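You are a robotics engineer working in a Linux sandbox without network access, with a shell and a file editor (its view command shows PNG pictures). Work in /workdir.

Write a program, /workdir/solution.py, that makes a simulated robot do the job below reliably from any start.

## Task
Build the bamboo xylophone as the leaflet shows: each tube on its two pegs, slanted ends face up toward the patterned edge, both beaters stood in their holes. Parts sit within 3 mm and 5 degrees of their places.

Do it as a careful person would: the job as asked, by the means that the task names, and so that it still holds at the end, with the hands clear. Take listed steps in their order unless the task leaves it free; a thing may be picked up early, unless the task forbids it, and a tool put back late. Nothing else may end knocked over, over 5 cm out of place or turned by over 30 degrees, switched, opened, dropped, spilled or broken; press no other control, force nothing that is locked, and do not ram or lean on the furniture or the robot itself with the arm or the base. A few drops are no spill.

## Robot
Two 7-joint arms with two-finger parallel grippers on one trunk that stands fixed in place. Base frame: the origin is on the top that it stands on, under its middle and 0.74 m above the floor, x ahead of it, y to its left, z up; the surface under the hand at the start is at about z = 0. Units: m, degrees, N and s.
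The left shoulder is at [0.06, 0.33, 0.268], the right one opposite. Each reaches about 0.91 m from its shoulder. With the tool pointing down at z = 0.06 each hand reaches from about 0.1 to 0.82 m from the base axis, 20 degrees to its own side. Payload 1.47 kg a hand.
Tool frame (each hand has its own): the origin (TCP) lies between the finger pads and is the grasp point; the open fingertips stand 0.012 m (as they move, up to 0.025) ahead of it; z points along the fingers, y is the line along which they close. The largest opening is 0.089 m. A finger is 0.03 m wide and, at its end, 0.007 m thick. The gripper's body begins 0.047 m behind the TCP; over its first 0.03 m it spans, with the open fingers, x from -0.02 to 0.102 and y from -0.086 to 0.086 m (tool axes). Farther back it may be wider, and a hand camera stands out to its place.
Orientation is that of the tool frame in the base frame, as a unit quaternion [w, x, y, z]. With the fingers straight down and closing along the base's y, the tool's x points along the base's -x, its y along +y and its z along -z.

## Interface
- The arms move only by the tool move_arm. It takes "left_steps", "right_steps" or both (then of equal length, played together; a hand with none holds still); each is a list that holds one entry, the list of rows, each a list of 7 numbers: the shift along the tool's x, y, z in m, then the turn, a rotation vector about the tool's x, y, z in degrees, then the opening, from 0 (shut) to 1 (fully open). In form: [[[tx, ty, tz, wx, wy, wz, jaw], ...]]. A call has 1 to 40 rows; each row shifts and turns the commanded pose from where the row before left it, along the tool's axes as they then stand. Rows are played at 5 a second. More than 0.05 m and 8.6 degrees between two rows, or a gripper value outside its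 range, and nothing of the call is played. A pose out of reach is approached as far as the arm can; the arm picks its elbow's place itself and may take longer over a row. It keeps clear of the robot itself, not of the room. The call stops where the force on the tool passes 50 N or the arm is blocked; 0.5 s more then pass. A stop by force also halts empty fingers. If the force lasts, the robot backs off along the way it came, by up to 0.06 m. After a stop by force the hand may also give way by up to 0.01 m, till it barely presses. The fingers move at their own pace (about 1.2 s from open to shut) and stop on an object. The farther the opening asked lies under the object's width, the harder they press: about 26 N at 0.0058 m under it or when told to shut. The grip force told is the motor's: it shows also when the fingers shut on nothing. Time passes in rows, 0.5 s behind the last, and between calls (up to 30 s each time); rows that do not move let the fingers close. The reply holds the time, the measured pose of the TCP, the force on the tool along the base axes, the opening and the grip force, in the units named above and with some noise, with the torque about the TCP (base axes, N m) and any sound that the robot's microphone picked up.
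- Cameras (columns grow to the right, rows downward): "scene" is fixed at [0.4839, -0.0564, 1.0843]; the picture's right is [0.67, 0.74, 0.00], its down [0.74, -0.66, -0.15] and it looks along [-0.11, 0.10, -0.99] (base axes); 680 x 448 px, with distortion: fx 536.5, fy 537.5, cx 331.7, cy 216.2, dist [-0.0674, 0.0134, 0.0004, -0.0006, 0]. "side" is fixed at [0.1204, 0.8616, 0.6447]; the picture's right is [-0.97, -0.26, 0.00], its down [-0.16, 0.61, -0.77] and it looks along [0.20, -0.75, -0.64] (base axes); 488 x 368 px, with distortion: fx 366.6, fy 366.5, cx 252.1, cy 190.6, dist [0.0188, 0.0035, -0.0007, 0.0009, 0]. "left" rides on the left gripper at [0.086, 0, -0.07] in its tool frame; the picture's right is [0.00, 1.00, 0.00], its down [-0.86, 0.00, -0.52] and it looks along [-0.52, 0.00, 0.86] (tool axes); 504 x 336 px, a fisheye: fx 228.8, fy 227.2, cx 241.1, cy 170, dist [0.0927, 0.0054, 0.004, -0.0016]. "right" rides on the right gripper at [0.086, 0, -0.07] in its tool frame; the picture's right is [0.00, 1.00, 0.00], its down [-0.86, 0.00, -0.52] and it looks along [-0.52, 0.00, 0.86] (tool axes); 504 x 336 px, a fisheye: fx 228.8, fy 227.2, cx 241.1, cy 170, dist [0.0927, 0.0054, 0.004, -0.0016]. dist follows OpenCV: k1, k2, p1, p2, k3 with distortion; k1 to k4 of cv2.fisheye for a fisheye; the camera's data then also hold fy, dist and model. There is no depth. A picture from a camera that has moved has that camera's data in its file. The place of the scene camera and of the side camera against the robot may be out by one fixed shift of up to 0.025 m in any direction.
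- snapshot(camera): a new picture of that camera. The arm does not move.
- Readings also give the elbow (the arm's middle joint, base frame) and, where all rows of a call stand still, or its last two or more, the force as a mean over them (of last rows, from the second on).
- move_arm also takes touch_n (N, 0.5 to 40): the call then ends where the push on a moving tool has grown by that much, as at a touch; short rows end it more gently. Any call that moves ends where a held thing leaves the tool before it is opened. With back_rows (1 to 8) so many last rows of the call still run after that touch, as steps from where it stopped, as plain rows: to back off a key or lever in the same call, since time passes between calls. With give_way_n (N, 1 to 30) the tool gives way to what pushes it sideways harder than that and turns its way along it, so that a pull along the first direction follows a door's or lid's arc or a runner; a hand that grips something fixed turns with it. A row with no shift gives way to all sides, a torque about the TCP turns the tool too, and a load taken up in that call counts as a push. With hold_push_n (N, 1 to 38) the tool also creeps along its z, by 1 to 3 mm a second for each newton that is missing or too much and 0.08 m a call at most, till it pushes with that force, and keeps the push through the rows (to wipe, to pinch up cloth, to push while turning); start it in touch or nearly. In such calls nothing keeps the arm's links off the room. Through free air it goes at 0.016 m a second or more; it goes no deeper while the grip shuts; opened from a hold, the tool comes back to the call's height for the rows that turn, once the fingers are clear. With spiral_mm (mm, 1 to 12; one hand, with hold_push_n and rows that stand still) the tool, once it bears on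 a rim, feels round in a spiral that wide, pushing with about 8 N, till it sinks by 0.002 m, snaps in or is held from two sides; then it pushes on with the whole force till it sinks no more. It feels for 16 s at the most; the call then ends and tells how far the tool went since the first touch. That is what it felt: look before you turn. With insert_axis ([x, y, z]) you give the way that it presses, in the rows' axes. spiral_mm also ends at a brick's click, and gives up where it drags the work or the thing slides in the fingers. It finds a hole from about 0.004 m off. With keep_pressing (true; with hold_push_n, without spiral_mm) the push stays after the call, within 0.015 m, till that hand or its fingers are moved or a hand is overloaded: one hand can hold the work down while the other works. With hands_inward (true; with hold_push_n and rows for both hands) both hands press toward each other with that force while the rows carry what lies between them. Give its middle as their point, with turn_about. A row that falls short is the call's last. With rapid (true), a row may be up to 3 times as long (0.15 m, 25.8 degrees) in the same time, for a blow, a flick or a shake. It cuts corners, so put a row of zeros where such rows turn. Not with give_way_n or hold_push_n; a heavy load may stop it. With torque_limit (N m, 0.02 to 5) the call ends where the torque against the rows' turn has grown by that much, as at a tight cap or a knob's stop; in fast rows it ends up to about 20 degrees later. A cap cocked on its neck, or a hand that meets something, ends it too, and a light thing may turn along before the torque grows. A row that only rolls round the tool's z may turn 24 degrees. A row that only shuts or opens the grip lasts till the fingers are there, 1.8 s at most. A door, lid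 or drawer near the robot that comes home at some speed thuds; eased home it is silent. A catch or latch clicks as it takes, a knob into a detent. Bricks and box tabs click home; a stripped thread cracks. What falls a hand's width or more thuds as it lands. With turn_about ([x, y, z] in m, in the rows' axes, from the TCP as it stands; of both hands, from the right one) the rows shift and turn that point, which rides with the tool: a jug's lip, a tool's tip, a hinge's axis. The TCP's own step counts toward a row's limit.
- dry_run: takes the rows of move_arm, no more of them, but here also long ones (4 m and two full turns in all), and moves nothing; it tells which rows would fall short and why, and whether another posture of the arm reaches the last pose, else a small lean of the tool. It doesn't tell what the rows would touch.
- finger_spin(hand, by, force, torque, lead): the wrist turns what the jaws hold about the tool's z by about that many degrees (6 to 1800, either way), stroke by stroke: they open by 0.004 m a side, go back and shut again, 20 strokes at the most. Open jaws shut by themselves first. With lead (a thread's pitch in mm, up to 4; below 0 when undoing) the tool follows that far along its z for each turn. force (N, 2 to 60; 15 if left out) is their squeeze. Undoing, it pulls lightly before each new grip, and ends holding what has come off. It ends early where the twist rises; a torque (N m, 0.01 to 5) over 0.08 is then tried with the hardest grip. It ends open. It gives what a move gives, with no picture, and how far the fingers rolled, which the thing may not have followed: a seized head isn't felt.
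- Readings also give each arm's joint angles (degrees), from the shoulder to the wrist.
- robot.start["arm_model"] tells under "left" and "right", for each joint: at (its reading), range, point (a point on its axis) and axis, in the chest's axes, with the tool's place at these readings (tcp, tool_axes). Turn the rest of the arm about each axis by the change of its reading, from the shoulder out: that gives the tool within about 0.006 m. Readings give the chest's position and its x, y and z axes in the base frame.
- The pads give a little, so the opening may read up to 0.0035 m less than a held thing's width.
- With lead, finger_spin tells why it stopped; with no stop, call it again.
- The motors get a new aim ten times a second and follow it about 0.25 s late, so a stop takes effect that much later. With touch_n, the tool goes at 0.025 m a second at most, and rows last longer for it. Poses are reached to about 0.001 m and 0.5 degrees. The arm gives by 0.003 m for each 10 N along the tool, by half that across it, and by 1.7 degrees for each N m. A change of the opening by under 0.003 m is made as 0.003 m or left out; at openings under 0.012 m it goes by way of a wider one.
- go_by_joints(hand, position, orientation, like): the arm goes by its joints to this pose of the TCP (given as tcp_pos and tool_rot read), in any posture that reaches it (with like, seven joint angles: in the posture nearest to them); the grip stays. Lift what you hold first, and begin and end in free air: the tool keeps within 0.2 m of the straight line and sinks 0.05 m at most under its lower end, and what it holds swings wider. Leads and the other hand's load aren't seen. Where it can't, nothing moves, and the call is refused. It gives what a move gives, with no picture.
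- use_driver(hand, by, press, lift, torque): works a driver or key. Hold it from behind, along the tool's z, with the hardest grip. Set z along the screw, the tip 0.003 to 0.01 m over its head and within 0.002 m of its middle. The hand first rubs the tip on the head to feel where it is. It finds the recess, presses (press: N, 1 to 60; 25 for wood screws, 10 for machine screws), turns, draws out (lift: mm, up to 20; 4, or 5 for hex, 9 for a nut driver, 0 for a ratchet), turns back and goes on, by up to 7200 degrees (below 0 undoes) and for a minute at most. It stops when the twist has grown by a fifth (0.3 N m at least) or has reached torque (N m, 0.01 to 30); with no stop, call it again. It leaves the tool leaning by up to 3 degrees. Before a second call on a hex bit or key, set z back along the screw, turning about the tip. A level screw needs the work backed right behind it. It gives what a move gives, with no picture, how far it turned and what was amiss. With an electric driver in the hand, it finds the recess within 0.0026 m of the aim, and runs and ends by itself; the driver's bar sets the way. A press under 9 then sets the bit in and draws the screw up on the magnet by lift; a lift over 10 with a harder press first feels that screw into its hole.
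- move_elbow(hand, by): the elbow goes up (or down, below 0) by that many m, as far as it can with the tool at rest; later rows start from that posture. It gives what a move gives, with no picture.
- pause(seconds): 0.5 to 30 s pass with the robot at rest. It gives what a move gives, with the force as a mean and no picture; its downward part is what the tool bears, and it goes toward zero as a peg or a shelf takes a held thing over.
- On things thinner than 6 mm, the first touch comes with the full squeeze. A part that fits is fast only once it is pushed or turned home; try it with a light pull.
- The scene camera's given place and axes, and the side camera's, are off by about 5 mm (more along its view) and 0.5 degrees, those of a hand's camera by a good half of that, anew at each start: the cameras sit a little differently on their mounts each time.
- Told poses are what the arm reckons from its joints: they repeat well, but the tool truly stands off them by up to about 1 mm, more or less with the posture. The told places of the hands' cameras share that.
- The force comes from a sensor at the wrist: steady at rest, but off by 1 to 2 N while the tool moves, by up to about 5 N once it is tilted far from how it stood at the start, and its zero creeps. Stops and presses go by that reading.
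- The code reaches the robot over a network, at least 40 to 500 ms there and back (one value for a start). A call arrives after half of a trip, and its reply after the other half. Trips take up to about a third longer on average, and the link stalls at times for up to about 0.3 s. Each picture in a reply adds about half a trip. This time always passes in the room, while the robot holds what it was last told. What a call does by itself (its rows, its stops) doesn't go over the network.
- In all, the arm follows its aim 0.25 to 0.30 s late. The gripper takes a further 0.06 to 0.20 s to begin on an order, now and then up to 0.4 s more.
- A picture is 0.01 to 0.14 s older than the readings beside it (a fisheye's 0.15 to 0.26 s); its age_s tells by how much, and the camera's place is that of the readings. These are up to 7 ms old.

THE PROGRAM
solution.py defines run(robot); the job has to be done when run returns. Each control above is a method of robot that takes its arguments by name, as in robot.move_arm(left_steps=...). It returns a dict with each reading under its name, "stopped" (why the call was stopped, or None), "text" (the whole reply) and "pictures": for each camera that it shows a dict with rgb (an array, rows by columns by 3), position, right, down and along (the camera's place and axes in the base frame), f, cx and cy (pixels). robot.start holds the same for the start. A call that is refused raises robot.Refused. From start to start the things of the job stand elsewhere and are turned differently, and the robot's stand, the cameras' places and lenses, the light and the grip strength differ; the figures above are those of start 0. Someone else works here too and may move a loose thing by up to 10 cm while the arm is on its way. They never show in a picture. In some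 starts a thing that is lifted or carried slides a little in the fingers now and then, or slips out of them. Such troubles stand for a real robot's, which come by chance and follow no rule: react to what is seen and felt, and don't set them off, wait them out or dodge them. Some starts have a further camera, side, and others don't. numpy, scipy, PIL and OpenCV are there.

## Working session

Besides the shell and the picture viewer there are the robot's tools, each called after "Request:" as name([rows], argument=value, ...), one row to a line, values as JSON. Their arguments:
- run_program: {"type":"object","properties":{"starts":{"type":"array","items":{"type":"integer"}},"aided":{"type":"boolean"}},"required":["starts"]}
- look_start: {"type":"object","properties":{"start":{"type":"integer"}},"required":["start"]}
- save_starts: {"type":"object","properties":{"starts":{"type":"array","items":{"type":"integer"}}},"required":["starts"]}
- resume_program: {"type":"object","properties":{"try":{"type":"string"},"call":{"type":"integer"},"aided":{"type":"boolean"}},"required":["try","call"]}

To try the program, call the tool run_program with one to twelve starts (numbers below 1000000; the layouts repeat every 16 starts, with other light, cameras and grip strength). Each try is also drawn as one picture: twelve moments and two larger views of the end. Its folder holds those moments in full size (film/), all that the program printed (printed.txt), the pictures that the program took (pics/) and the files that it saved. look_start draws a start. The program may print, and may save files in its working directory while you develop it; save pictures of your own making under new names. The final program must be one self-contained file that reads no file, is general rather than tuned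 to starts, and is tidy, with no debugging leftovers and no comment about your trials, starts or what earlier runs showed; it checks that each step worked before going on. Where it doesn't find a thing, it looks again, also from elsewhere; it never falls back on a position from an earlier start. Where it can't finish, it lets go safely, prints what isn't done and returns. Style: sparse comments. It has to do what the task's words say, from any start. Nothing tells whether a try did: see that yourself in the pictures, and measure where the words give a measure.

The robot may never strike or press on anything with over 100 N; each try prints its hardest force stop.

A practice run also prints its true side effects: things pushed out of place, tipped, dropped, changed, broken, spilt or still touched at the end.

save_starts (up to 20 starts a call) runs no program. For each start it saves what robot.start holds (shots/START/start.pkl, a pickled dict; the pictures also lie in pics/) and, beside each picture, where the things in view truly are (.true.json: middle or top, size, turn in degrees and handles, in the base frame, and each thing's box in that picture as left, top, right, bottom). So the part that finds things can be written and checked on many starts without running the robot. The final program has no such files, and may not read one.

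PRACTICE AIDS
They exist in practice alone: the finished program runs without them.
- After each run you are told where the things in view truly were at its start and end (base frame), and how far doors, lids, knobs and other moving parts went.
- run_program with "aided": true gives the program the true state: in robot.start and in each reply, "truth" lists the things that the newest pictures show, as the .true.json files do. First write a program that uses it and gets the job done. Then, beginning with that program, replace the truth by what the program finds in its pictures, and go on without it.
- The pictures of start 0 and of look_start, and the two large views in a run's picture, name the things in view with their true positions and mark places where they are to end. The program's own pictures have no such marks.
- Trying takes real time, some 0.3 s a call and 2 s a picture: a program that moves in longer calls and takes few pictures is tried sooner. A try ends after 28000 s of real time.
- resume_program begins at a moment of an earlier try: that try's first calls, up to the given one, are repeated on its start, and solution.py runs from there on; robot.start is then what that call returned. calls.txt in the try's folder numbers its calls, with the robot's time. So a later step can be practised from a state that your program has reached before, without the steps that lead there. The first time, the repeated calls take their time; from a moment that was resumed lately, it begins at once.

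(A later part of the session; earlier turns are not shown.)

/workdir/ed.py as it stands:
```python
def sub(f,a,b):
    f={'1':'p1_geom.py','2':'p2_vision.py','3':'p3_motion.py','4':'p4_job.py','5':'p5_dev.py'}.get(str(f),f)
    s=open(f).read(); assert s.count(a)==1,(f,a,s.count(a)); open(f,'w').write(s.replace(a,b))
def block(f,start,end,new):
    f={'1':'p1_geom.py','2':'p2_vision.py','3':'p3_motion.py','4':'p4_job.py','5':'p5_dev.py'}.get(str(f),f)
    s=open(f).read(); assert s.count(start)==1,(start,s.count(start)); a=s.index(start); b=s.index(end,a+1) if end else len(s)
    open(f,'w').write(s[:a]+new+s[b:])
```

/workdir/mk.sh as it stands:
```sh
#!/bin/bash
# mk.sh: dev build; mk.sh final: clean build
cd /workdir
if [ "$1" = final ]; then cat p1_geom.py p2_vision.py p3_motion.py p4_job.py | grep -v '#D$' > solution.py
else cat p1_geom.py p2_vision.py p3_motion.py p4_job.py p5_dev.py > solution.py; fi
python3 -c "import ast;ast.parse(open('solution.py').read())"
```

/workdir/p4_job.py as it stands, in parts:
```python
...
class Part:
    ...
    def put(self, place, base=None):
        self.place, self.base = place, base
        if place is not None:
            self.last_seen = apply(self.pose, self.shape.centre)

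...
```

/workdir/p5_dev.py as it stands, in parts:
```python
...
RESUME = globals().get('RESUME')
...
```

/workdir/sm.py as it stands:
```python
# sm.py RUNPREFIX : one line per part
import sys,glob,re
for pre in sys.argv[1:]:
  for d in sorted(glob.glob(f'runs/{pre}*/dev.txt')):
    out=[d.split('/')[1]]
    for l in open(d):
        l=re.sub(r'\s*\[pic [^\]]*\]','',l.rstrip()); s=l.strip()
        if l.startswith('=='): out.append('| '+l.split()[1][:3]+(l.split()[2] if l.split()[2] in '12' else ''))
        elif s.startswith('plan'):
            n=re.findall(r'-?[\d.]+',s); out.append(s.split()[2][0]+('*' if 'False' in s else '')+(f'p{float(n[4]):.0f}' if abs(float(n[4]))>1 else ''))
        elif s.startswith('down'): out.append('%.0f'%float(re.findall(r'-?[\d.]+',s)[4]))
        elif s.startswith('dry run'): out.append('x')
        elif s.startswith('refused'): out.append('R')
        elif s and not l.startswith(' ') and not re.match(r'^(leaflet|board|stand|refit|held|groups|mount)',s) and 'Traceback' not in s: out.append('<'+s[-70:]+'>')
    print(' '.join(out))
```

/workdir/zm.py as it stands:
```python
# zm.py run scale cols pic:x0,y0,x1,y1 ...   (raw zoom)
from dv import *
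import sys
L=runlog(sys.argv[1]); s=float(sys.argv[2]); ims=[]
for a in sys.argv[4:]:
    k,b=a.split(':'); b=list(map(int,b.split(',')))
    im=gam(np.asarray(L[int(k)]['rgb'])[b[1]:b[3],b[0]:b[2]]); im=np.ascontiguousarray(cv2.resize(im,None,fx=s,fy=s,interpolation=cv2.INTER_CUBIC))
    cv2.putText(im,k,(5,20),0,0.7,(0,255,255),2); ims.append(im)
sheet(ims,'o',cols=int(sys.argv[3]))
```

Request:
resume_program(try="009_start7", call=206)

```text
start 7: the program ran to its end; ended at 360 s after 1 calls; force stops 0; side effects: xy tube1 is still touched; picture: runs/011_start7/film.png
truly, at the start (base frame, m): xylophone board middle [0.405, 0.033, 0.009], turned 174.0 degrees; trestle middle [0.33, -0.287, 0.07], turned -101.0 degrees; beater middle [0.354, -0.165, 0.063], turned -101.0 degrees; trestle middle [0.377, -0.296, 0.07], turned -101.0 degrees; beater middle [0.401, -0.174, 0.063], turned -101.0 degrees; pink banded bamboo tube middle [0.16, 0.2, 0.009], turned -63.0 degrees; purple banded bamboo tube middle [0.205, -0.241, 0.009], turned 180.0 degrees; blue banded bamboo tube middle [0.327, 0.195, 0.009], turned 75.0 degrees; teal banded bamboo tube middle [0.259, 0.438, 0.009], turned -97.0 degrees; green banded bamboo tube middle [0.186, -0.019, 0.009], turned 32.0 degrees; yellow banded bamboo tube middle [0.346, 0.261, 0.009], turned -89.0 degrees; orange banded bamboo tube middle [0.165, 0.532, 0.009], turned 100.0 degrees; red banded bamboo tube middle [0.318, 0.37, 0.009], turned -79.0 degrees; lantern leaflet middle [0.551, -0.33, 0.133], turned 90.0 degrees; trestle stand middle [0.356, -0.278, 0.009], turned -101.0 degrees; xylophone leaflet middle [0.558, 0.381, 0.133], turned -93.0 degrees
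truly, at the end (base frame, m): xylophone board middle [0.405, 0.033, 0.009], turned 174.0 degrees; trestle middle [0.408, 0.072, 0.07], turned 167.0 degrees; beater middle [0.354, -0.165, 0.063], turned -101.0 degrees; trestle middle [0.4, -0.007, 0.07], turned -179.0 degrees; beater middle [0.401, -0.174, 0.063], turned -101.0 degrees; pink banded bamboo tube middle [0.503, 0.023, 0.066], turned 174.0 degrees; purple banded bamboo tube middle [0.475, 0.025, 0.111], turned 174.0 degrees; blue banded bamboo tube middle [0.327, 0.195, 0.009], turned 75.0 degrees; teal banded bamboo tube middle [0.259, 0.438, 0.009], turned -97.0 degrees; green banded bamboo tube middle [0.186, -0.019, 0.009], turned 32.0 degrees; yellow banded bamboo tube middle [0.346, 0.261, 0.009], turned -89.0 degrees; orange banded bamboo tube middle [0.165, 0.532, 0.009], turned 100.0 degrees; red banded bamboo tube middle [0.318, 0.37, 0.009], turned -79.0 degrees; lantern base middle [0.7, 0.05, 0.011], turned 90.0 degrees; spindle middle [0.715, 0.185, 0.047], turned 90.0 degrees; grooved post middle [0.715, 0.225, 0.073], turned 90.0 degrees
Traceback (most recent call last):
ValueError: matmul: Input operand 0 does not have enough dimensions (has 0, gufunc core with signature (n?,k),(k,m?)->(n?,m?) requires 1)
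cpu 0 pics 0
```

```bash
cd /workdir && tail -12 runs/009_start7/calls.txt | cut -c1-200; echo; tail -8 runs/010_start7/calls.txt | cut -c1-200; head -3 runs/010_start7/calls.txt | cut -c1-200; echo; tail -4 runs/011_start7/calls.txt | cut -c1-200; tail -20 runs/009_start7/dev.txt | cut -c1-160; cat runs/011_start7/dev.txt
```

```text
195 340.7 s snapshot
196 341.9 s move_arm
197 343.2 s pause
198 343.5 s snapshot
199 346.1 s move_arm
200 347.7 s move_arm
201 349.5 s move_arm
202 350.6 s move_arm
203 351.9 s pause
204 352.2 s snapshot
205 352.7 s dry_run
206 354.5 s move_arm

214 362.9 s snapshot
215 364.2 s move_arm
216 365.5 s pause
217 365.9 s snapshot
218 376.8 s pause
219 378.1 s pause
220 378.4 s snapshot
221 378.9 s snapshot
1 0.2 s dry_run
2 2.1 s move_arm
3 2.5 s dry_run

204 352.2 s snapshot
205 352.7 s dry_run
206 358.7 s move_arm
207 360.0 s pause
   at pick [ 0.22  0.2  -0.27 -0.01  0.13  0.13] [-0.1 -0.8  0.2]
   gripped 0.0189 [-0.2 -0.5  0. ] [-0.18  0.14  0.23 -0.01  0.13  0.13]
   [pic 43 t=352]   held [-0.14 -0.45  0.28 -0.23 -0.1   0.17] [0.93 0.91 0.8 ] 0.0189
   off [235.97 185.2   67.7   -3.99   0.39  -0.56] stopped in row 6 (left hand): the held thing left the tool; the commanded pose is now the measured one
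Traceback (most recent call last):
  File "solution.py", line 1330, in run
    _run(robot)
    ~~~~^^^^^^^
  File "solution.py", line 1304, in run
    job.advance(part)
    ~~~~~~~~~~~^^^^^^
  File "solution.py", line 1292, in advance
    self.carry(part, arm, grasp, place)
    ~~~~~~~~~~^^^^^^^^^^^^^^^^^^^^^^^^^
  File "solution.py", line 1239, in carry
    return arm.go(poses)
           ~~~~~~^^^^^^^
  File "solution.py", line 787, in go
    raise Setback(f'the {self.name} arm stopped: {stopped}')
<run_path>.Setback: the left arm stopped: stopped in row 6 (left hand): the held thing left the tool; the commanded pose is now the measured one
Traceback (most recent call last):
  File "solution.py", line 1587, in run
    _run(robot)
    ~~~~^^^^^^^
  File "solution.py", line 1516, in run
    job = Job(robot)
  File "solution.py", line 1570, in _new
    for n, (place, base) in RESUME['parts'].items(): names[n].put(place, names.get(base))
                                                     ~~~~~~~~~~~~^^^^^^^^^^^^^^^^^^^^^^^^
  File "solution.py", line 963, in put
    self.last_seen = apply(self.pose, self.shape.centre)
                           ^^^^^^^^^
  File "solution.py", line 958, in pose
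    return on(self.base, self.place)
  File "solution.py", line 924, in on
    return place if base is None else base.pose @ place
                                      ~~~~~~~~~~^~~~~~~
ValueError: matmul: Input operand 0 does not have enough dimensions (has 0, gufunc core with signature (n?,k),(k,m?)->(n?,m?) requires 1)
```

```bash
cd /workdir && python3 - <<'E'
from ed import *
sub(5,"for n, (place, base) in RESUME['parts'].items(): names[n].put(place, names.get(base))","for n, (place, base) in sorted(RESUME['parts'].items(), key=lambda i: i[1][1] is not None): names[n].put(place, names.get(base))")
E
./mk.sh
```

```text
(no output)
```

Request:
run_program(starts=[10,11])

```text
start 10: the program ran to its end; ended at 3278 s after 2127 calls; force stops 0; side effects: none; picture: runs/012_start10/film.png
truly, at the start (base frame, m): xylophone board middle [0.456, -0.213, 0.009], turned -175.0 degrees; trestle middle [0.269, -0.531, 0.07], turned -111.0 degrees; beater middle [0.315, -0.415, 0.063], turned -111.0 degrees; trestle middle [0.314, -0.548, 0.07], turned -111.0 degrees; beater middle [0.359, -0.432, 0.063], turned -111.0 degrees; pink banded bamboo tube middle [0.176, 0.056, 0.009], turned -138.0 degrees; purple banded bamboo tube middle [0.221, -0.337, 0.009], turned 95.0 degrees; blue banded bamboo tube middle [0.158, -0.122, 0.009], turned 1.0 degrees; teal banded bamboo tube middle [0.186, 0.201, 0.009], turned -139.0 degrees; green banded bamboo tube middle [0.052, -0.497, 0.009], turned -163.0 degrees; yellow banded bamboo tube middle [0.417, -0.061, 0.009], turned 86.0 degrees; orange banded bamboo tube middle [0.343, 0.073, 0.009], turned -97.0 degrees; red banded bamboo tube middle [0.348, 0.013, 0.009], turned -92.0 degrees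; xylophone leaflet middle [0.559, 0.18, 0.133], turned -90.0 degrees; trestle stand middle [0.296, -0.527, 0.009], turned -111.0 degrees; grooved post middle [0.715, -0.025, 0.073], turned 90.0 degrees
truly, at the end (base frame, m): xylophone board middle [0.456, -0.213, 0.009], turned -175.0 degrees; trestle middle [0.452, -0.174, 0.07], turned 178.0 degrees; beater middle [0.576, -0.182, 0.063], turned -86.0 degrees; trestle middle [0.458, -0.253, 0.07], turned -168.0 degrees; beater middle [0.584, -0.224, 0.063], turned -87.0 degrees; pink banded bamboo tube middle [0.554, -0.205, 0.066], turned -175.0 degrees; purple banded bamboo tube middle [0.526, -0.208, 0.074], turned -175.0 degrees; blue banded bamboo tube middle [0.499, -0.21, 0.082], turned -175.0 degrees; teal banded bamboo tube middle [0.471, -0.212, 0.09], turned -175.0 degrees; green banded bamboo tube middle [0.443, -0.215, 0.098], turned -175.0 degrees; yellow banded bamboo tube middle [0.415, -0.218, 0.106], turned -175.0 degrees; orange banded bamboo tube middle [0.387, -0.22, 0.114], turned -175.0 degrees; red banded bamboo tube middle [0.359, -0.223, 0.122], turned -175.0 degrees
no arm can take the beater 1 to its seat; looking again
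the right arm stopped: it fell short; looking again
the right arm stopped: it fell short; looking again
the beater 1 was not found; looking again
the beater 1 does not lie as it did; looking again
the beater 1 was not found; looking again
the beater 1 was not found; looking again
Not in place: beater 1, beater 2.
cpu 448 pics 488

start 11: the program ran to its end; ended at 2624 s after 1250 calls; force stops 0; side effects: none; picture: runs/012_start11/film.png
truly, at the start (base frame, m): xylophone board middle [0.341, 0.082, 0.009], turned -93.0 degrees; trestle middle [0.329, -0.261, 0.07], turned -89.0 degrees; beater middle [0.328, -0.137, 0.063], turned -89.0 degrees; trestle middle [0.377, -0.26, 0.07], turned -89.0 degrees; beater middle [0.376, -0.136, 0.063], turned -89.0 degrees; pink banded bamboo tube middle [0.391, 0.4, 0.009], turned -73.0 degrees; purple banded bamboo tube middle [0.212, -0.229, 0.009], turned 79.0 degrees; blue banded bamboo tube middle [0.543, 0.11, 0.009], turned -162.0 degrees; teal banded bamboo tube middle [0.35, 0.53, 0.009], turned -167.0 degrees; green banded bamboo tube middle [0.169, -0.077, 0.009], turned -21.0 degrees; yellow banded bamboo tube middle [0.169, 0.119, 0.009], turned -148.0 degrees; orange banded bamboo tube middle [0.285, 0.273, 0.009], turned 91.0 degrees; red banded bamboo tube middle [0.229, 0.329, 0.009], turned -101.0 degrees; lantern leaflet middle [0.551, -0.28, 0.133], turned 90.0 degrees; trestle stand middle [0.352, -0.247, 0.009], turned -89.0 degrees; lantern roof middle [0.75, -0.08, 0.031], turned 90.0 degrees
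truly, at the end (base frame, m): xylophone board middle [0.341, 0.082, 0.009], turned -93.0 degrees; trestle middle [0.302, 0.082, 0.07], turned -100.0 degrees; beater middle [0.378, 0.202, 0.063], turned -48.0 degrees; trestle middle [0.381, 0.078, 0.07], turned -87.0 degrees; beater middle [0.324, 0.209, 0.063], turned -48.0 degrees; pink banded bamboo tube middle [0.346, 0.18, 0.066], turned -93.0 degrees; purple banded bamboo tube middle [0.345, 0.151, 0.074], turned -93.0 degrees; blue banded bamboo tube middle [0.344, 0.124, 0.082], turned -93.0 degrees; teal banded bamboo tube middle [0.343, 0.096, 0.09], turned -93.0 degrees; green banded bamboo tube middle [0.341, 0.067, 0.098], turned -93.0 degrees; yellow banded bamboo tube middle [0.339, 0.04, 0.106], turned -93.0 degrees; orange banded bamboo tube middle [0.338, 0.012, 0.114], turned -93.0 degrees; red banded bamboo tube middle [0.337, -0.016, 0.122], turned -93.0 degrees
no arm can take the beater 2 to its seat; looking again
the beater 2 does not lie as it did; looking again
no arm can take the beater 2 to its seat; looking again
no arm can take the beater 2 to its seat; looking again
the beater 2 was not found; looking again
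no arm can take the beater 2 to its seat; looking again
the beater 2 does not lie as it did; looking again
Not in place: beater 2.
cpu 575 pics 298
```

```bash
cd /workdir; python3 sm.py 012; grep -n -m1 -A75 '== beater 1' runs/012_start11/dev.txt | cut -c1-170; grep -n -m1 -A62 '== beater 1' runs/012_start10/dev.txt | cut -c1-170
```

```text
012_start10 | tre1 r 1 | tre2 r 1 | pin r -0 | pur l x lp15 x rp30 <the purple tube does not lie as it did; looking again> | pur r 1 | blu l 1 | tea r -0 | gre rp30 -0 | yel l -1 <the yellow tube did not stay where it was put; looking again> | ora r -0 | red r 4 <the red tube did not stay where it was put; looking again> | bea1 r 11 -3 | bea2 r -3 <the beater 2 did not stay where it was put; looking again> <the right arm stopped: it fell short; looking again> <the right arm stopped: it fell short; looking again> | bea1 <the beater 1 was not found; looking again> | bea1 <the beater 1 was not found; looking again> | bea1 <the beater 1 was not found; looking again> | bea1 <no arm can take the beater 1 to its seat; looking again> <the right arm stopped: it fell short; looking again> <the right arm stopped: it fell short; looking again> | bea1 <the beater 1 was not found; looking again> | bea1 rp-45 <the beater 1 does not lie as it did; looking again> | bea1 <the beater 1 was not found; looking again> | bea1 <the beater 1 was not found; looking again> <Not in place: beater 1, beater 2.>
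012_start11 | tre1 r 1 | tre2 l 1 | pin lp-15 -0 | pur l -1 <the purple tube did not stay where it was put; looking again> | blu l -0 | tea l -0 <the teal tube did not stay where it was put; looking again> | gre l 0 <the green tube did not stay where it was put; looking again> | yel r -0 | ora r 0 | red r x rp15 -0 | bea1 r -3 | bea2 r 11 -3 <the beater 2 did not stay where it was put; looking again> | bea2 <no arm can take the beater 2 to its seat; looking again> | bea2 lp-45 <the beater 2 does not lie as it did; looking again> | bea2 <no arm can take the beater 2 to its seat; looking again> | bea2 <no arm can take the beater 2 to its seat; looking again> | bea2 <no arm can take the beater 2 to its seat; looking again> | bea2 <no arm can take the beater 2 to its seat; looking again> | bea2 lp30 <the beater 2 does not lie as it did; looking again> | bea2 <no arm can take the beater 2 to its seat; looking again> | bea2 <no arm can take the beater 2 to its seat; looking again> | bea2 <the beater 2 was not found; looking again> | bea2 <no arm can take the beater 2 to its seat; looking again> | bea2 rp-30 <the beater 2 does not lie as it did; looking again> <Not in place: beater 2.>
266:== beater 1 993.2 816.7
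267-   options 62 752
268-   plan True right [  0.   -0.   16.2  -0.    0.  180. ] 0.05 [ 31.6  -22.89   0.41 116.63  -0.51  83.82 121.  ] [ 48.89  29.66  19.22  89.5  -10.66  62.71 118.7 ] he
269-   [pic 120 c539 t=1007]   check beater 1 [-0.11 -0.62 -0.05 -0.    0.04 -3.84] [0.53 0.89 0.  ]
270-   [pic 121 c542 t=1012]   check beater 1 [-0.15  0.13  0.05  0.   -0.01  0.15] [0.64 0.89 0.  ]
271-   at pick [-0.09  0.49 -0.26 -0.09 -0.11 -0.19] [-0.5 -0.6  1. ]
272-   gripped 0.016 [-0.1 -0.4  1. ] [-0.1   0.59 -0.26 -0.09 -0.19 -0.11]
273-   [pic 122 c549 t=1023]   held [-0.21  0.44  0.35 -0.    0.96 -0.41] [0.8  0.8  0.44] 0.016
274-   [pic 123 c554 t=1037]   held [ 0.99 -0.12 -1.24 -0.   -1.9   0.27] [0.87 0.8  0.67] 0.016
275-   base board [ 0.13  0.63 -0.29 -0.05  0.1  -0.08] [0.88 0.91 0.  ]
276-   align [-5.68 -0.62 28.31  0.2   1.72 -0.18]
277-   [pic 124 c557 t=1040]   held [ 0.09  0.02 -0.11 -0.    0.18 -0.04] [0.87 0.8  0.56] 0.016
278-   base board [-0.25 -0.35 -0.17 -0.08 -0.02  0.01] [0.85 0.83 0.  ]
279-   align [-0.31  0.05 20.04  0.19  0.    0.32]
280-   down 0.0 0.0 [-0.82  0.28 -2.76] [-0.4 -0.8  3.7] None
281-   [pic 125 c561 t=1048]   held [ 0.13 -0.01 -0.16 -0.   -1.73  0.24] [0.76 0.8  0.44] 0.016
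282-   base board [ 0.24 -0.29  0.06 -0.06  0.01 -0.01] [0.76 0.6  0.  ]
283-   align [-4.31 -0.15 -2.97  0.24  1.67 -0.03]
284-   [pic 126 c565 t=1054]   check beater 1 [ 2.22  0.04 -0.38 -0.    0.   -0.35] [0.74 0.89 0.  ]
285-== beater 2 1054.1 816.7
286-   options 76 382
287-   plan True right [ -0.    0.   16.2 180.    0.  180. ] 0.07 [ 35.56 -24.16  -1.74 116.47   1.71  90.82 -57.  ] [ 48.62  33.56  14.98  82.75  -9.06  64.89 -66.74] he
288-   [pic 127 c573 t=1069]   check beater 2 [-1.45 -2.57 -0.26 -0.   -0.06  0.8 ] [0.31 0.89 0.  ]
289-   [pic 128 c576 t=1074]   check beater 2 [ 0.15  0.31 -0.25 -0.   -0.02  0.43] [0.21 0.89 0.  ]
290-   at pick [ 0.18 -0.18 -0.14  0.07  0.03  0.11] [-0.2 -0.6  1.2]
291-   gripped 0.016 [ 0.2 -0.7  1.2] [ 0.08 -0.09 -0.24 -0.01  0.11 -0.14]
292-   [pic 129 c583 t=1085]   held [ 0.14  0.03  0.37  0.05  9.15 -2.56] [0.18 0.8  0.67] 0.016
293-   [pic 130 c587 t=1096]   held [-0.15 -0.25 -0.07  0.02 -9.91  3.19] [0.75 0.8  0.33] 0.016
294-   base board [-0.2   1.    0.1   0.15  0.03  0.01] [0.84 0.79 0.  ]
295-   align [ 20.05   6.16  30.43  -0.31 -10.11   3.52]
296-   [pic 131 c590 t=1100]   held [ 0.35  0.12 -0.31  0.   -0.19 -0.14] [0.76 0.8  0.67] 0.016
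297-   base board [-0.07  0.24  0.09  0.02 -0.01  0.  ] [0.51 0.72 0.  ]
298-   align [ 0.48  0.88 19.79  0.12 -0.08  0.1 ]
299-   down 0.0 0.0 [ 0.17  0.3  10.69] [-0.4 -0.5  0.9] stopped in row 7 (right hand): the force on the tool changed by as much as was a
300-   [pic 132 c594 t=1106]   held [ 0.07  0.19 -0.02 -0.    0.23 -0.46] [0.76 0.8  0.56] 0.016
301-   base board [ 0.87 -0.16  0.05 -0.03  0.01 -0.  ] [0.53 0.38 0.  ]
302-   align [-0.85  0.5  11.    0.16  0.09 -0.46]
303-   down 0.0 0.0 [-0.27  0.12 -2.7 ] [ 0.1 -0.3  1.3] stopped in row 15 (right hand): the force on the tool changed by as much as was 
304-   [pic 133 c598 t=1114]   held [-0.17 -0.07  0.26 -0.    2.83 -0.02] [0.64 0.8  0.  ] 0.016
305-   base board [-0.11 -0.48 -0.11 -0.01 -0.02  0.01] [0.58 0.44 0.  ]
306-   align [-6.36  0.49 -2.13  0.17  3.1   0.2 ]
307-   [pic 134 c602 t=1121]   check beater 2 [11.19  0.57 -0.11 -0.    0.3   0.02] [0.84 0.89 0.22]
308-the beater 2 did not stay where it was put; looking again
309-   [pic 135 c608 t=1131]   [pic 136 c611 t=1135]   [pic 137 c614 t=1139]   [pic 138 c618 t=1150]   [pic 139 c621 t=1155]   [pic 140 c624 t=1160]   base board [-0.45  
310-   base stand [ 0.16 -1.44  0.25  0.76  0.09 -0.  ] [0.98 0.   0.  ]
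311-   check pink tube [ 0.34 -0.24  1.39  0.69 -0.16 -3.9 ] [0.97 0.12 0.67]
312-   check purple tube [-0.14  0.32  0.65  0.42 -0.05 -4.76] [0.92 0.25 0.7 ]
313-   check blue tube [-0.18 -0.01  0.4   0.49 -0.09 -5.1 ] [0.97 0.07 0.74]
314-   check teal tube [-0.37 -0.21  0.14  0.18 -0.09 -2.7 ] [0.98 0.26 0.64]
315-   check green tube [-0.36  0.39  0.4   0.29 -0.09 -0.96] [0.98 0.43 0.7 ]
316-   check yellow tube [ 0.78 -0.21  0.27  0.03 -0.07  0.6 ] [0.9  0.44 0.77]
317-   check orange tube [ 0.25 -0.15  0.34 -0.03 -0.07 10.8 ] [0.88 0.32 0.71]
318-   check red tube [-0.2   0.11  0.11  0.07  0.09 -1.57] [0.97 0.6  0.93]
319-   check beater 1 [ 1.14 -0.1  -0.77  0.    0.19  0.06] [0.81 0.97 0.  ]
320-   candidate beater 2 0.98 [445.21 -19.35 147.03  -8.47  73.29 172.51]
321-   [pic 141 c629 t=1179]   [pic 142 c632 t=1184]   [pic 143 c638 t=1193]   [pic 144 c641 t=1197]   located beater 2 0.99 [450.81 -30.74 126.93 -97.54   3.99  85.62] t
322-   candidate beater 2 0.95 [270.03 -11.87  32.24  43.41  26.66  23.84]
323-   [pic 145 c647 t=1212]   [pic 146 c650 t=1216]   [pic 147 c656 t=1226]   [pic 148 c659 t=1230]   located beater 2 0.99 [258.   -14.12  50.62 -49.63  31.53 -30.55] t
324-== beater 2 1229.7 1171.8
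325-   options 12 56
326-   options 36 680
327-no arm can take the beater 2 to its seat; looking again
328-   [pic 149 c664 t=1267]   [pic 150 c667 t=1272]   [pic 151 c670 t=1276]   [pic 152 c673 t=1281]   [pic 153 c677 t=1293]   [pic 154 c680 t=1298]   [pic 155 c683 t=130
329-   base stand [ 0.14 -0.16  0.28  0.02  0.    0.  ] [0.99 0.   0.  ]
330-   check pink tube [ 0.33 -0.26  0.25  0.27 -0.06  1.47] [0.85 0.32 0.73]
331-   check purple tube [-0.01  0.59  0.54  0.29 -0.05 -1.47] [0.89 0.17 0.83]
332-   check blue tube [-0.17  0.11  0.5   0.29 -0.11 -2.54] [0.9  0.28 0.74]
333-   check teal tube [-0.34 -0.07  0.46  0.1   0.12 -2.19] [0.91 0.19 0.78]
334-   check green tube [-0.45  0.46  0.55  0.18 -0.01 -2.07] [0.92 0.61 0.74]
335-   check yellow tube [ 0.81 -0.25  0.64  0.01  0.15 -1.94] [0.91 0.37 0.76]
336-   check orange tube [ 0.26 -0.33  0.39  0.01  0.08 -2.37] [0.98 0.57 0.77]
337-   check red tube [-0.41  0.02  0.14  0.01  0.15 -4.38] [0.97 0.64 0.85]
338-   check beater 1 [ 1.24 -0.16 -1.09  0.    0.27  0.33] [0.79 0.97 0.14]
339-   candidate beater 2 0.94 [ 251.21   -6.72  189.51 -102.87    6.36 -131.04]
340-   [pic 157 c691 t=1326]   [pic 158 c694 t=1330]   [pic 159 c700 t=1340]   [pic 160 c703 t=1344]   located beater 2 0.99 [228.62 -18.03  97.93  10.03  70.27   8.49] t
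341-== beater 2 1344.0 1319.6
276:== beater 1 910.5 860.7
277-   options 42 380
278-   plan True right [  0.   -0.   16.2  -0.    0.  180. ] 0.03 [-20.04 -32.27   0.52 123.37   0.8   87.4   91.  ] [ -4.47  16.67  17.02 107.87  -5.73  56.3  100.07] he
279-   [pic 126 c574 t=925]   check beater 1 [-0.17  0.79 -0.16 -0.    0.03 -2.85] [0.47 0.89 0.  ]
280-   [pic 127 c577 t=929]   check beater 1 [-0.12 -0.18  0.03 -0.   -0.03  0.1 ] [0.52 0.89 0.  ]
281-   at pick [ 0.12 -0.13 -0.12  0.16  0.05 -0.07] [-0.2  0.2  0.2]
282-   gripped 0.0161 [-0.1  0.1  0.3] [ 0.12 -0.13 -0.22  0.16  0.05 -0.07]
283-   [pic 128 c584 t=938]   held [-0.83 -0.1   0.56  0.    0.6   0.19] [0.76 0.8  0.56] 0.0161
284-   [pic 129 c588 t=945]   held [ 0.2   0.19 -0.38  0.   -1.9  -0.44] [0.84 0.8  0.67] 0.0161
285-   base board [ 0.74 -0.56 -0.16 -0.27 -0.01  0.01] [0.84 0.84 0.  ]
286-   align [-3.58  1.75 29.27  0.42  1.81  0.69]
287-   [pic 130 c591 t=948]   held [ 0.07 -0.09 -0.06  0.    0.19  0.08] [0.82 0.8  0.67] 0.0161
288-   base board [-0.16  0.16  0.11  0.11 -0.    0.01] [0.85 0.67 0.  ]
289-   align [ 0.73  0.42 19.86 -0.19 -0.05 -0.03]
290-   down 0.0 0.0 [ 0.34 -0.68 11.46] [-0.3  0.2  0.9] stopped in row 7 (right hand): the force on the tool changed by as much as was a
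291-   [pic 131 c595 t=953]   held [ 0.07  0.   -0.06 -0.   -0.2   0.  ] [0.82 0.8  0.67] 0.0161
292-   base board [ 0.31 -0.61 -0.04  0.01  0.02  0.01] [0.82 0.   0.  ]
293-   align [ 0.89  0.63 11.39 -0.2   0.16 -0.05]
294-   down 0.0 0.0 [ 0.65  0.   -2.71] [-0.3  0.3  1.1] stopped in row 15 (right hand): the force on the tool changed by as much as was 
295-   [pic 132 c599 t=960]   held [ 0.09 -0.1  -0.    0.   -2.54  0.06] [0.85 0.8  0.56] 0.0161
296-   base board [-0.51  0.25 -0.09 -0.11  0.01 -0.  ] [0.82 0.   0.  ]
297-   align [-5.85 -0.15 -2.41  0.4   2.69  0.04]
298-   [pic 133 c603 t=965]   check beater 1 [-5.84  0.93  0.19  0.01 -0.92 -0.49] [0.85 0.89 0.44]
299-== beater 2 965.2 860.7
300-   options 42 191
301-   plan True right [ -0.    0.   16.2 135.    0.  180. ] 0.05 [-19.71 -34.52   0.12 123.58   0.29  95.75 -44.  ] [ -1.61  18.31  19.93 106.01  -7.31  56.93 -28.35] he
302-   [pic 134 c611 t=977]   check beater 2 [ 0.91  0.49  0.04 -0.02  0.56 -1.99] [0.29 0.89 0.22]
303-   [pic 135 c614 t=981]   check beater 2 [-0.14  0.43 -0.08  0.    0.09  0.03] [0.25 0.89 0.12]
304-   at pick [-0.27  0.12  1.01  0.08 -0.09  0.16] [-0.3  0.   0.3]
305-   gripped 0.0155 [-0.1 -0.4  0.4] [-0.17  0.32 -0.22  0.08 -0.    0.03]
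306-   [pic 136 c621 t=989]   held [ 0.14 -0.27 -0.7   0.04  5.26  0.41] [0.6  0.79 0.38] 0.0152
307-   [pic 137 c625 t=997]   held [ 0.41  0.01 -0.3   0.   -2.46 -0.17] [0.84 0.79 0.62] 0.0152
308-   base board [ 0.76 -0.91 -0.07 -0.6  -0.01 -0.01] [0.56 0.73 0.  ]
309-   align [ 3.55 -3.49 28.64  0.51 -1.67 -1.66]
310-   [pic 138 c628 t=1000]   held [ 0.   -0.01 -0.08 -0.    0.05 -0.01] [0.87 0.79 0.62] 0.0152
311-   base board [-0.34 -0.08 -0.01 -0.01 -0.   -0.  ] [0.5  0.55 0.  ]
312-   align [ 0.55 -0.31 20.02  0.03 -0.07  0.  ]
313-   down 0.0 0.0 [ 0.21  0.19 -2.78] [0.  0.3 0.7] stopped in row 15 (right hand): the force on the tool changed by as much as was 
314-   [pic 139 c632 t=1006]   held [ 0.05  0.04 -0.03  0.01 -3.59 -0.33] [0.87 0.79 0.62] 0.0152
315-   base board [-0.52 -0.09  0.07  0.    0.01  0.01] [0.7 0.  0. ]
316-   align [ 4.82 -5.89 -2.66  0.09 -2.37 -2.78]
317-   [pic 140 c636 t=1012]   check beater 2 [ 6.   -7.54 -0.    0.02  1.39  1.58] [0.84 0.89 0.67]
318-the beater 2 did not stay where it was put; looking again
319-   [pic 141 c642 t=1020]   [pic 142 c645 t=1024]   [pic 143 c648 t=1027]   [pic 144 c652 t=1036]   [pic 145 c655 t=1040]   [pic 146 c658 t=1044]   base board [-0.5   
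320-   base stand [-2.   -1.81  0.39  0.72  0.03  0.02] [0.93 0.   0.  ]
321-   check pink tube [ 0.69  0.05  0.04 -0.28 -0.12 -3.7 ] [0.77 0.32 0.74]
322-   check purple tube [-0.32  0.11 -0.13 -0.39 -0.06 -0.09] [0.79 0.36 0.76]
323-   check blue tube [-0.06 -0.18  0.02 -0.13 -0.16  6.78] [0.81 0.64 0.81]
324-   check teal tube [ 0.96 -0.25  0.22 -0.18 -0.11  0.34] [0.81 0.45 0.85]
325-   check green tube [-0.14 -0.22  0.55 -0.26 -0.15  1.92] [0.87 0.4  0.84]
326-   check yellow tube [-0.28 -0.35  0.48 -0.37 -0.12 -1.19] [0.92 0.59 0.86]
327-   check orange tube [-0.01  0.04  0.5   0.04 -0.03  9.33] [0.95 0.44 0.86]
328-   check red tube [-0.25  0.22  0.33  0.02 -0.05  0.76] [0.95 0.5  0.83]
329-   check beater 1 [-7.94 -0.58 -1.94 -0.01 -0.57  1.43] [0.46 0.79 0.  ]
330-   candidate beater 1 0.93 [ 563.65 -779.79   20.28  -78.86  -36.48   80.98]
331-   [pic 147 c663 t=1059]   [pic 148 c666 t=1063]   [pic 149 c672 t=1071]   off [  5.26   2.2  -11.29  -0.01   2.06  -0.57] None
332-the right arm stopped: it fell short; looking again
333-   off [ 1.26 -0.72 12.15  0.1  -2.18  0.57] None
334-the right arm stopped: it fell short; looking again
335-   [pic 150 c680 t=1082]   [pic 151 c683 t=1086]   [pic 152 c686 t=1090]   [pic 153 c689 t=1093]   [pic 154 c693 t=1104]   [pic 155 c696 t=1108]   [pic 156 c699 t=111
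336-   base stand [-0.45 -0.16 -0.05  0.09 -0.02 -0.01] [0.97 0.   0.  ]
337-   check pink tube [ 0.72  0.02 -0.02  0.18 -0.08  7.14] [0.89 0.44 0.93]
338-   check purple tube [-0.22  0.2  -0.04 -0.08 -0.01  6.4 ] [0.81 0.68 0.9 ]
```

```bash
cd /workdir && for r in 012_start10 012_start11; do grep -B3 -E 'tube did not stay|tube does not lie' runs/$r/dev.txt | cut -c1-150; grep -A1 -E '(candidate|located) [a-z]* tube' runs/$r/dev.txt | sed 's/\[pic [^]]*\]//g' | cut -c1-150; done; python3 zm.py 012_start11 6 4 124:210,60,290,230 125:210,60,290,230 131:210,60,290,230 133:210,60,290,230
```

```text
   plan True right [ 12.65  -0.    23.41  -0.    30.   180.  ] 3.51 [  1.24 -23.49  -0.1  115.74  -2.54 117.63  -5.  ] [ 16.36  18.21  12.85 111.87 -3
   [pic 37 c179 t=279]   check purple tube [-0.5   0.29 -0.34  0.01 -0.08 -0.05] [0.88 0.91 0.93]
   [pic 38 c182 t=283]   check purple tube [ 1.27 -5.04 -0.05  8.2   0.55 -3.49] [0.03 0.09 0.07]
the purple tube does not lie as it did; looking again
--
   base board [ 0.07  0.37 -0.05 -0.03 -0.05 -0.01] [0.84 0.48 0.65]
   align [ 0.05 -0.17 -0.48  0.   -0.12 -1.05]
   [pic 83 c390 t=620]   check yellow tube [  -1.1    -0.      0.92  179.98   -0.84 -179.92] [0.9  0.84 0.3 ]
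the yellow tube did not stay where it was put; looking again
--
   base board [-0.22  0.01 -0.09  0.1  -0.02  0.02] [0.81 0.   0.85]
   align [-0.17  0.2   3.73  0.01  0.01 -0.14]
   [pic 109 c503 t=806]   check red tube [ -1.23   0.17  -2.01 179.92  -0.14 179.24] [0.89 0.55 0.68]
the red tube did not stay where it was put; looking again
   candidate purple tube 0.97 [ 304.48 -362.43   62.7  -179.48    8.22  151.59]
               located purple tube 0.98 [ 286.   -342.7     8.95    4.36   -0.79   -0.56] tilt 1 [0.96 0.98 0.96]
== purple tube 351.1 330.3
--
   candidate yellow tube 0.97 [ 414.94 -216.8   111.5   -86.02   -0.13    3.28]
               located yellow tube 0.97 [ 415.   -217.33  106.48   94.84   -0.26    0.01] tilt 0 [0.99 0.9  0.8 ]
== orange tube 706.4 685.9
--
   candidate purple tube 0.87 [ 525.15 -208.99   80.37  -86.88  -10.4    30.35]
               located purple tube 0.95 [ 526.47 -207.67   74.54   94.76   -0.37    1.16] tilt 1 [0.98 0.86 0.86]
   candidate red tube 0.96 [ 358.89 -223.33  126.5   -85.44    3.71    1.91]
               located red tube 0.97 [ 359.05 -222.26  122.47   95.04   -0.07   -0.56] tilt 1 [0.99 0.86 0.75]
== beater 1 910.5 860.7
--
   candidate orange tube 0.94 [ 388.2  -220.74  118.69  -85.19    2.06    2.65]
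               located orange tube 0.93 [ 387.13 -219.5   114.1    95.1    -0.08   -1.22] tilt 1 [0.98 0.78 0.78]
   candidate beater 1 0.99 [ 368.15 -330.14   85.94   13.4    20.4   -65.44]
--
   candidate green tube 0.96 [ 443.15 -215.21  107.52   95.13   -1.16  166.67]
               located green tube 0.97 [ 442.95 -215.16   98.15   94.89   -0.23   -0.7 ] tilt 1 [0.99 0.87 0.8 ]
   candidate beater 1 0.9 [ 666.08 -827.5    93.71   33.57   76.97 -116.5 ]
--
   candidate orange tube 0.94 [ 388.75 -220.56  120.07  -85.13   -1.37 -178.36]
               located orange tube 0.92 [ 387.03 -219.39  114.51   95.13   -0.21    0.27] tilt 0 [0.99 0.84 0.85]
   candidate red tube 0.96 [ 359.09 -223.06  125.56  -85.32    2.4    16.54]
               located red tube 0.97 [ 359.2  -222.2   122.56   95.03   -0.27    1.25] tilt 1 [0.99 0.89 0.84]
   candidate beater 1 0.93 [ 348.83 -218.97    6.08   17.82    3.13    4.37]
--
   candidate blue tube 0.93 [ 499.76 -211.13   86.24   95.03   -1.12   15.94]
               located blue tube 0.96 [ 498.87 -210.05   82.66   94.75   -0.27    0.15] tilt 0 [0.98 0.93 0.84]
   candidate green tube 0.96 [ 444.07 -216.    101.24   94.15    0.09   -0.15]
               located green tube 0.96 [ 443.26 -214.92   98.44   94.83   -0.27   -0.71] tilt 1 [0.99 0.9  0.74]
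   candidate red tube 0.96 [ 358.35 -223.35  124.56   94.4    -3.22   -4.75]
               located red tube 0.97 [ 358.97 -222.28  122.36   95.04   -0.1     0.86] tilt 1 [0.99 0.93 0.82]
   candidate beater 1 0.95 [ 384.28 -200.59   11.41   65.78  -13.1    -5.07]
--
   candidate purple tube 0.9 [ 524.76 -207.11   84.2   -87.44   -4.65 -151.29]
               located purple tube 0.95 [ 526.42 -207.5    74.26   94.75   -0.26   -0.65] tilt 1 [0.98 0.86 0.8 ]
   candidate orange tube 0.94 [ 387.07 -219.9   117.7   -85.98    3.38   -6.34]
               located orange tube 0.93 [ 387.02 -219.57  115.05   95.11   -0.21   -0.49] tilt 1 [0.99 0.85 0.78]
   candidate beater 1 0.99 [ 368.9  -329.78   92.02  137.28   63.8    40.02]
--
   candidate purple tube 0.92 [ 527.1  -208.16   78.48  -86.17   -2.82    3.84]
               located purple tube 0.95 [ 526.4  -207.63   74.73   94.73   -0.27    0.44] tilt 1 [0.98 0.86 0.86]
   candidate yellow tube 0.96 [ 416.4  -217.9   109.14   93.77    1.99   11.02]
               located yellow tube 0.95 [ 415.2  -217.52  106.31   94.79   -0.11    0.9 ] tilt 1 [0.99 0.91 0.78]
   candidate orange tube 0.93 [ 387.53 -221.31  116.67  -85.93   -2.84    5.9 ]
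               located orange tube 0.93 [ 387.21 -219.69  114.48   95.14   -0.18    0.11] tilt 0 [0.99 0.81 0.83]
   candidate beater 1 0.96 [ 398.03 -187.54  241.7  -130.52  -23.19  175.89]
--
   candidate yellow tube 0.95 [ 416.59 -217.25  111.26   94.41   -0.3     4.77]
               located yellow tube 0.95 [ 415.38 -217.37  106.45   94.75   -0.36   -0.22] tilt 0 [0.99 0.9  0.83]
   candidate orange tube 0.94 [ 387.74 -219.75  120.81  -84.28    2.3   178.6 ]
               located orange tube 0.92 [ 387.08 -219.57  114.58   95.15   -0.25   -0.77] tilt 1 [0.99 0.78 0.82]
   candidate red tube 0.96 [ 358.73 -222.45  124.67  -85.11    3.03    9.09]
               located red tube 0.97 [ 358.96 -222.1   122.35   95.04   -0.12   -0.37] tilt 0 [0.99 0.86 0.79]
   candidate beater 1 0.98 [ 375.17 -328.22   87.27   93.54   65.6    -4.44]
--
   candidate orange tube 0.93 [ 388.64 -218.59  118.46   95.08   -1.73    0.91]
               located orange tube 0.92 [ 387.09 -219.55  114.43   95.13   -0.31   -1.22] tilt 1 [0.99 0.84 0.82]
   candidate beater 1 0.98 [ 392.69 -240.16  247.18  174.65  -17.16  173.03]
   base board [-0.25  0.49 -0.13  0.02  0.01  0.02] [0.82 0.73 0.  ]
   align [-0.01  0.06 -0.43 -0.12 -0.22  0.42]
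   [pic 43 c199 t=369]   check purple tube [ -0.65   0.22   0.43 179.93  -0.26 177.77] [0.85 0.75 0.17]
the purple tube did not stay where it was put; looking again
--
   base board [-0.03  0.08 -0.16  0.15  0.01 -0.02] [0.78 0.63 0.66]
   align [-0.44 -0.3  -0.02 -0.39  0.2   0.07]
   [pic 67 c305 t=566]   check teal tube [  -0.71   -0.17    0.33  179.71   -0.45 -178.98] [0.87 0.8  0.3 ]
the teal tube did not stay where it was put; looking again
--
   base board [-0.27 -0.09  0.15  0.07  0.07 -0.03] [0.8  0.67 0.76]
   align [-0.41  0.72  0.09 -0.13 -0.03  0.67]
   [pic 86 c383 t=716]   check green tube [ -0.53   0.11   0.38 179.84  -0.38 178.54] [0.82 0.75 0.17]
the green tube did not stay where it was put; looking again
   candidate purple tube 0.95 [ 346.86  150.04   79.54   -3.48    0.   -174.87]
               located purple tube 0.98 [346.53 151.16  73.94 176.43  -0.8    0.9 ] tilt 1 [0.95 0.73 0.88]
== blue tube 398.7 449.3
--
   candidate teal tube 0.95 [343.72  95.43  91.6   -3.82  -0.29   0.98]
               located teal tube 0.97 [343.21  95.85  89.26 176.32  -0.73  -0.18] tilt 1 [0.98 0.68 0.89]
== green tube 597.9 652.8
--
   candidate green tube 0.97 [340.91  66.54 100.79  -3.52  -1.1    6.74]
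               located green tube 0.99 [341.4   67.24  97.44 176.44  -0.83   0.21] tilt 1 [0.97 0.87 0.85]
== yellow tube 749.1 804.5
--
   candidate blue tube 0.88 [345.21 124.1   83.13  -2.39  -9.61   1.82]
               located blue tube 0.97 [343.97 123.53  81.52 177.41  -0.85  -3.76] tilt 4 [0.96 0.62 0.88]
   candidate beater 2 0.99 [453.68 -30.34 135.86 -66.07  66.48 121.33]
```

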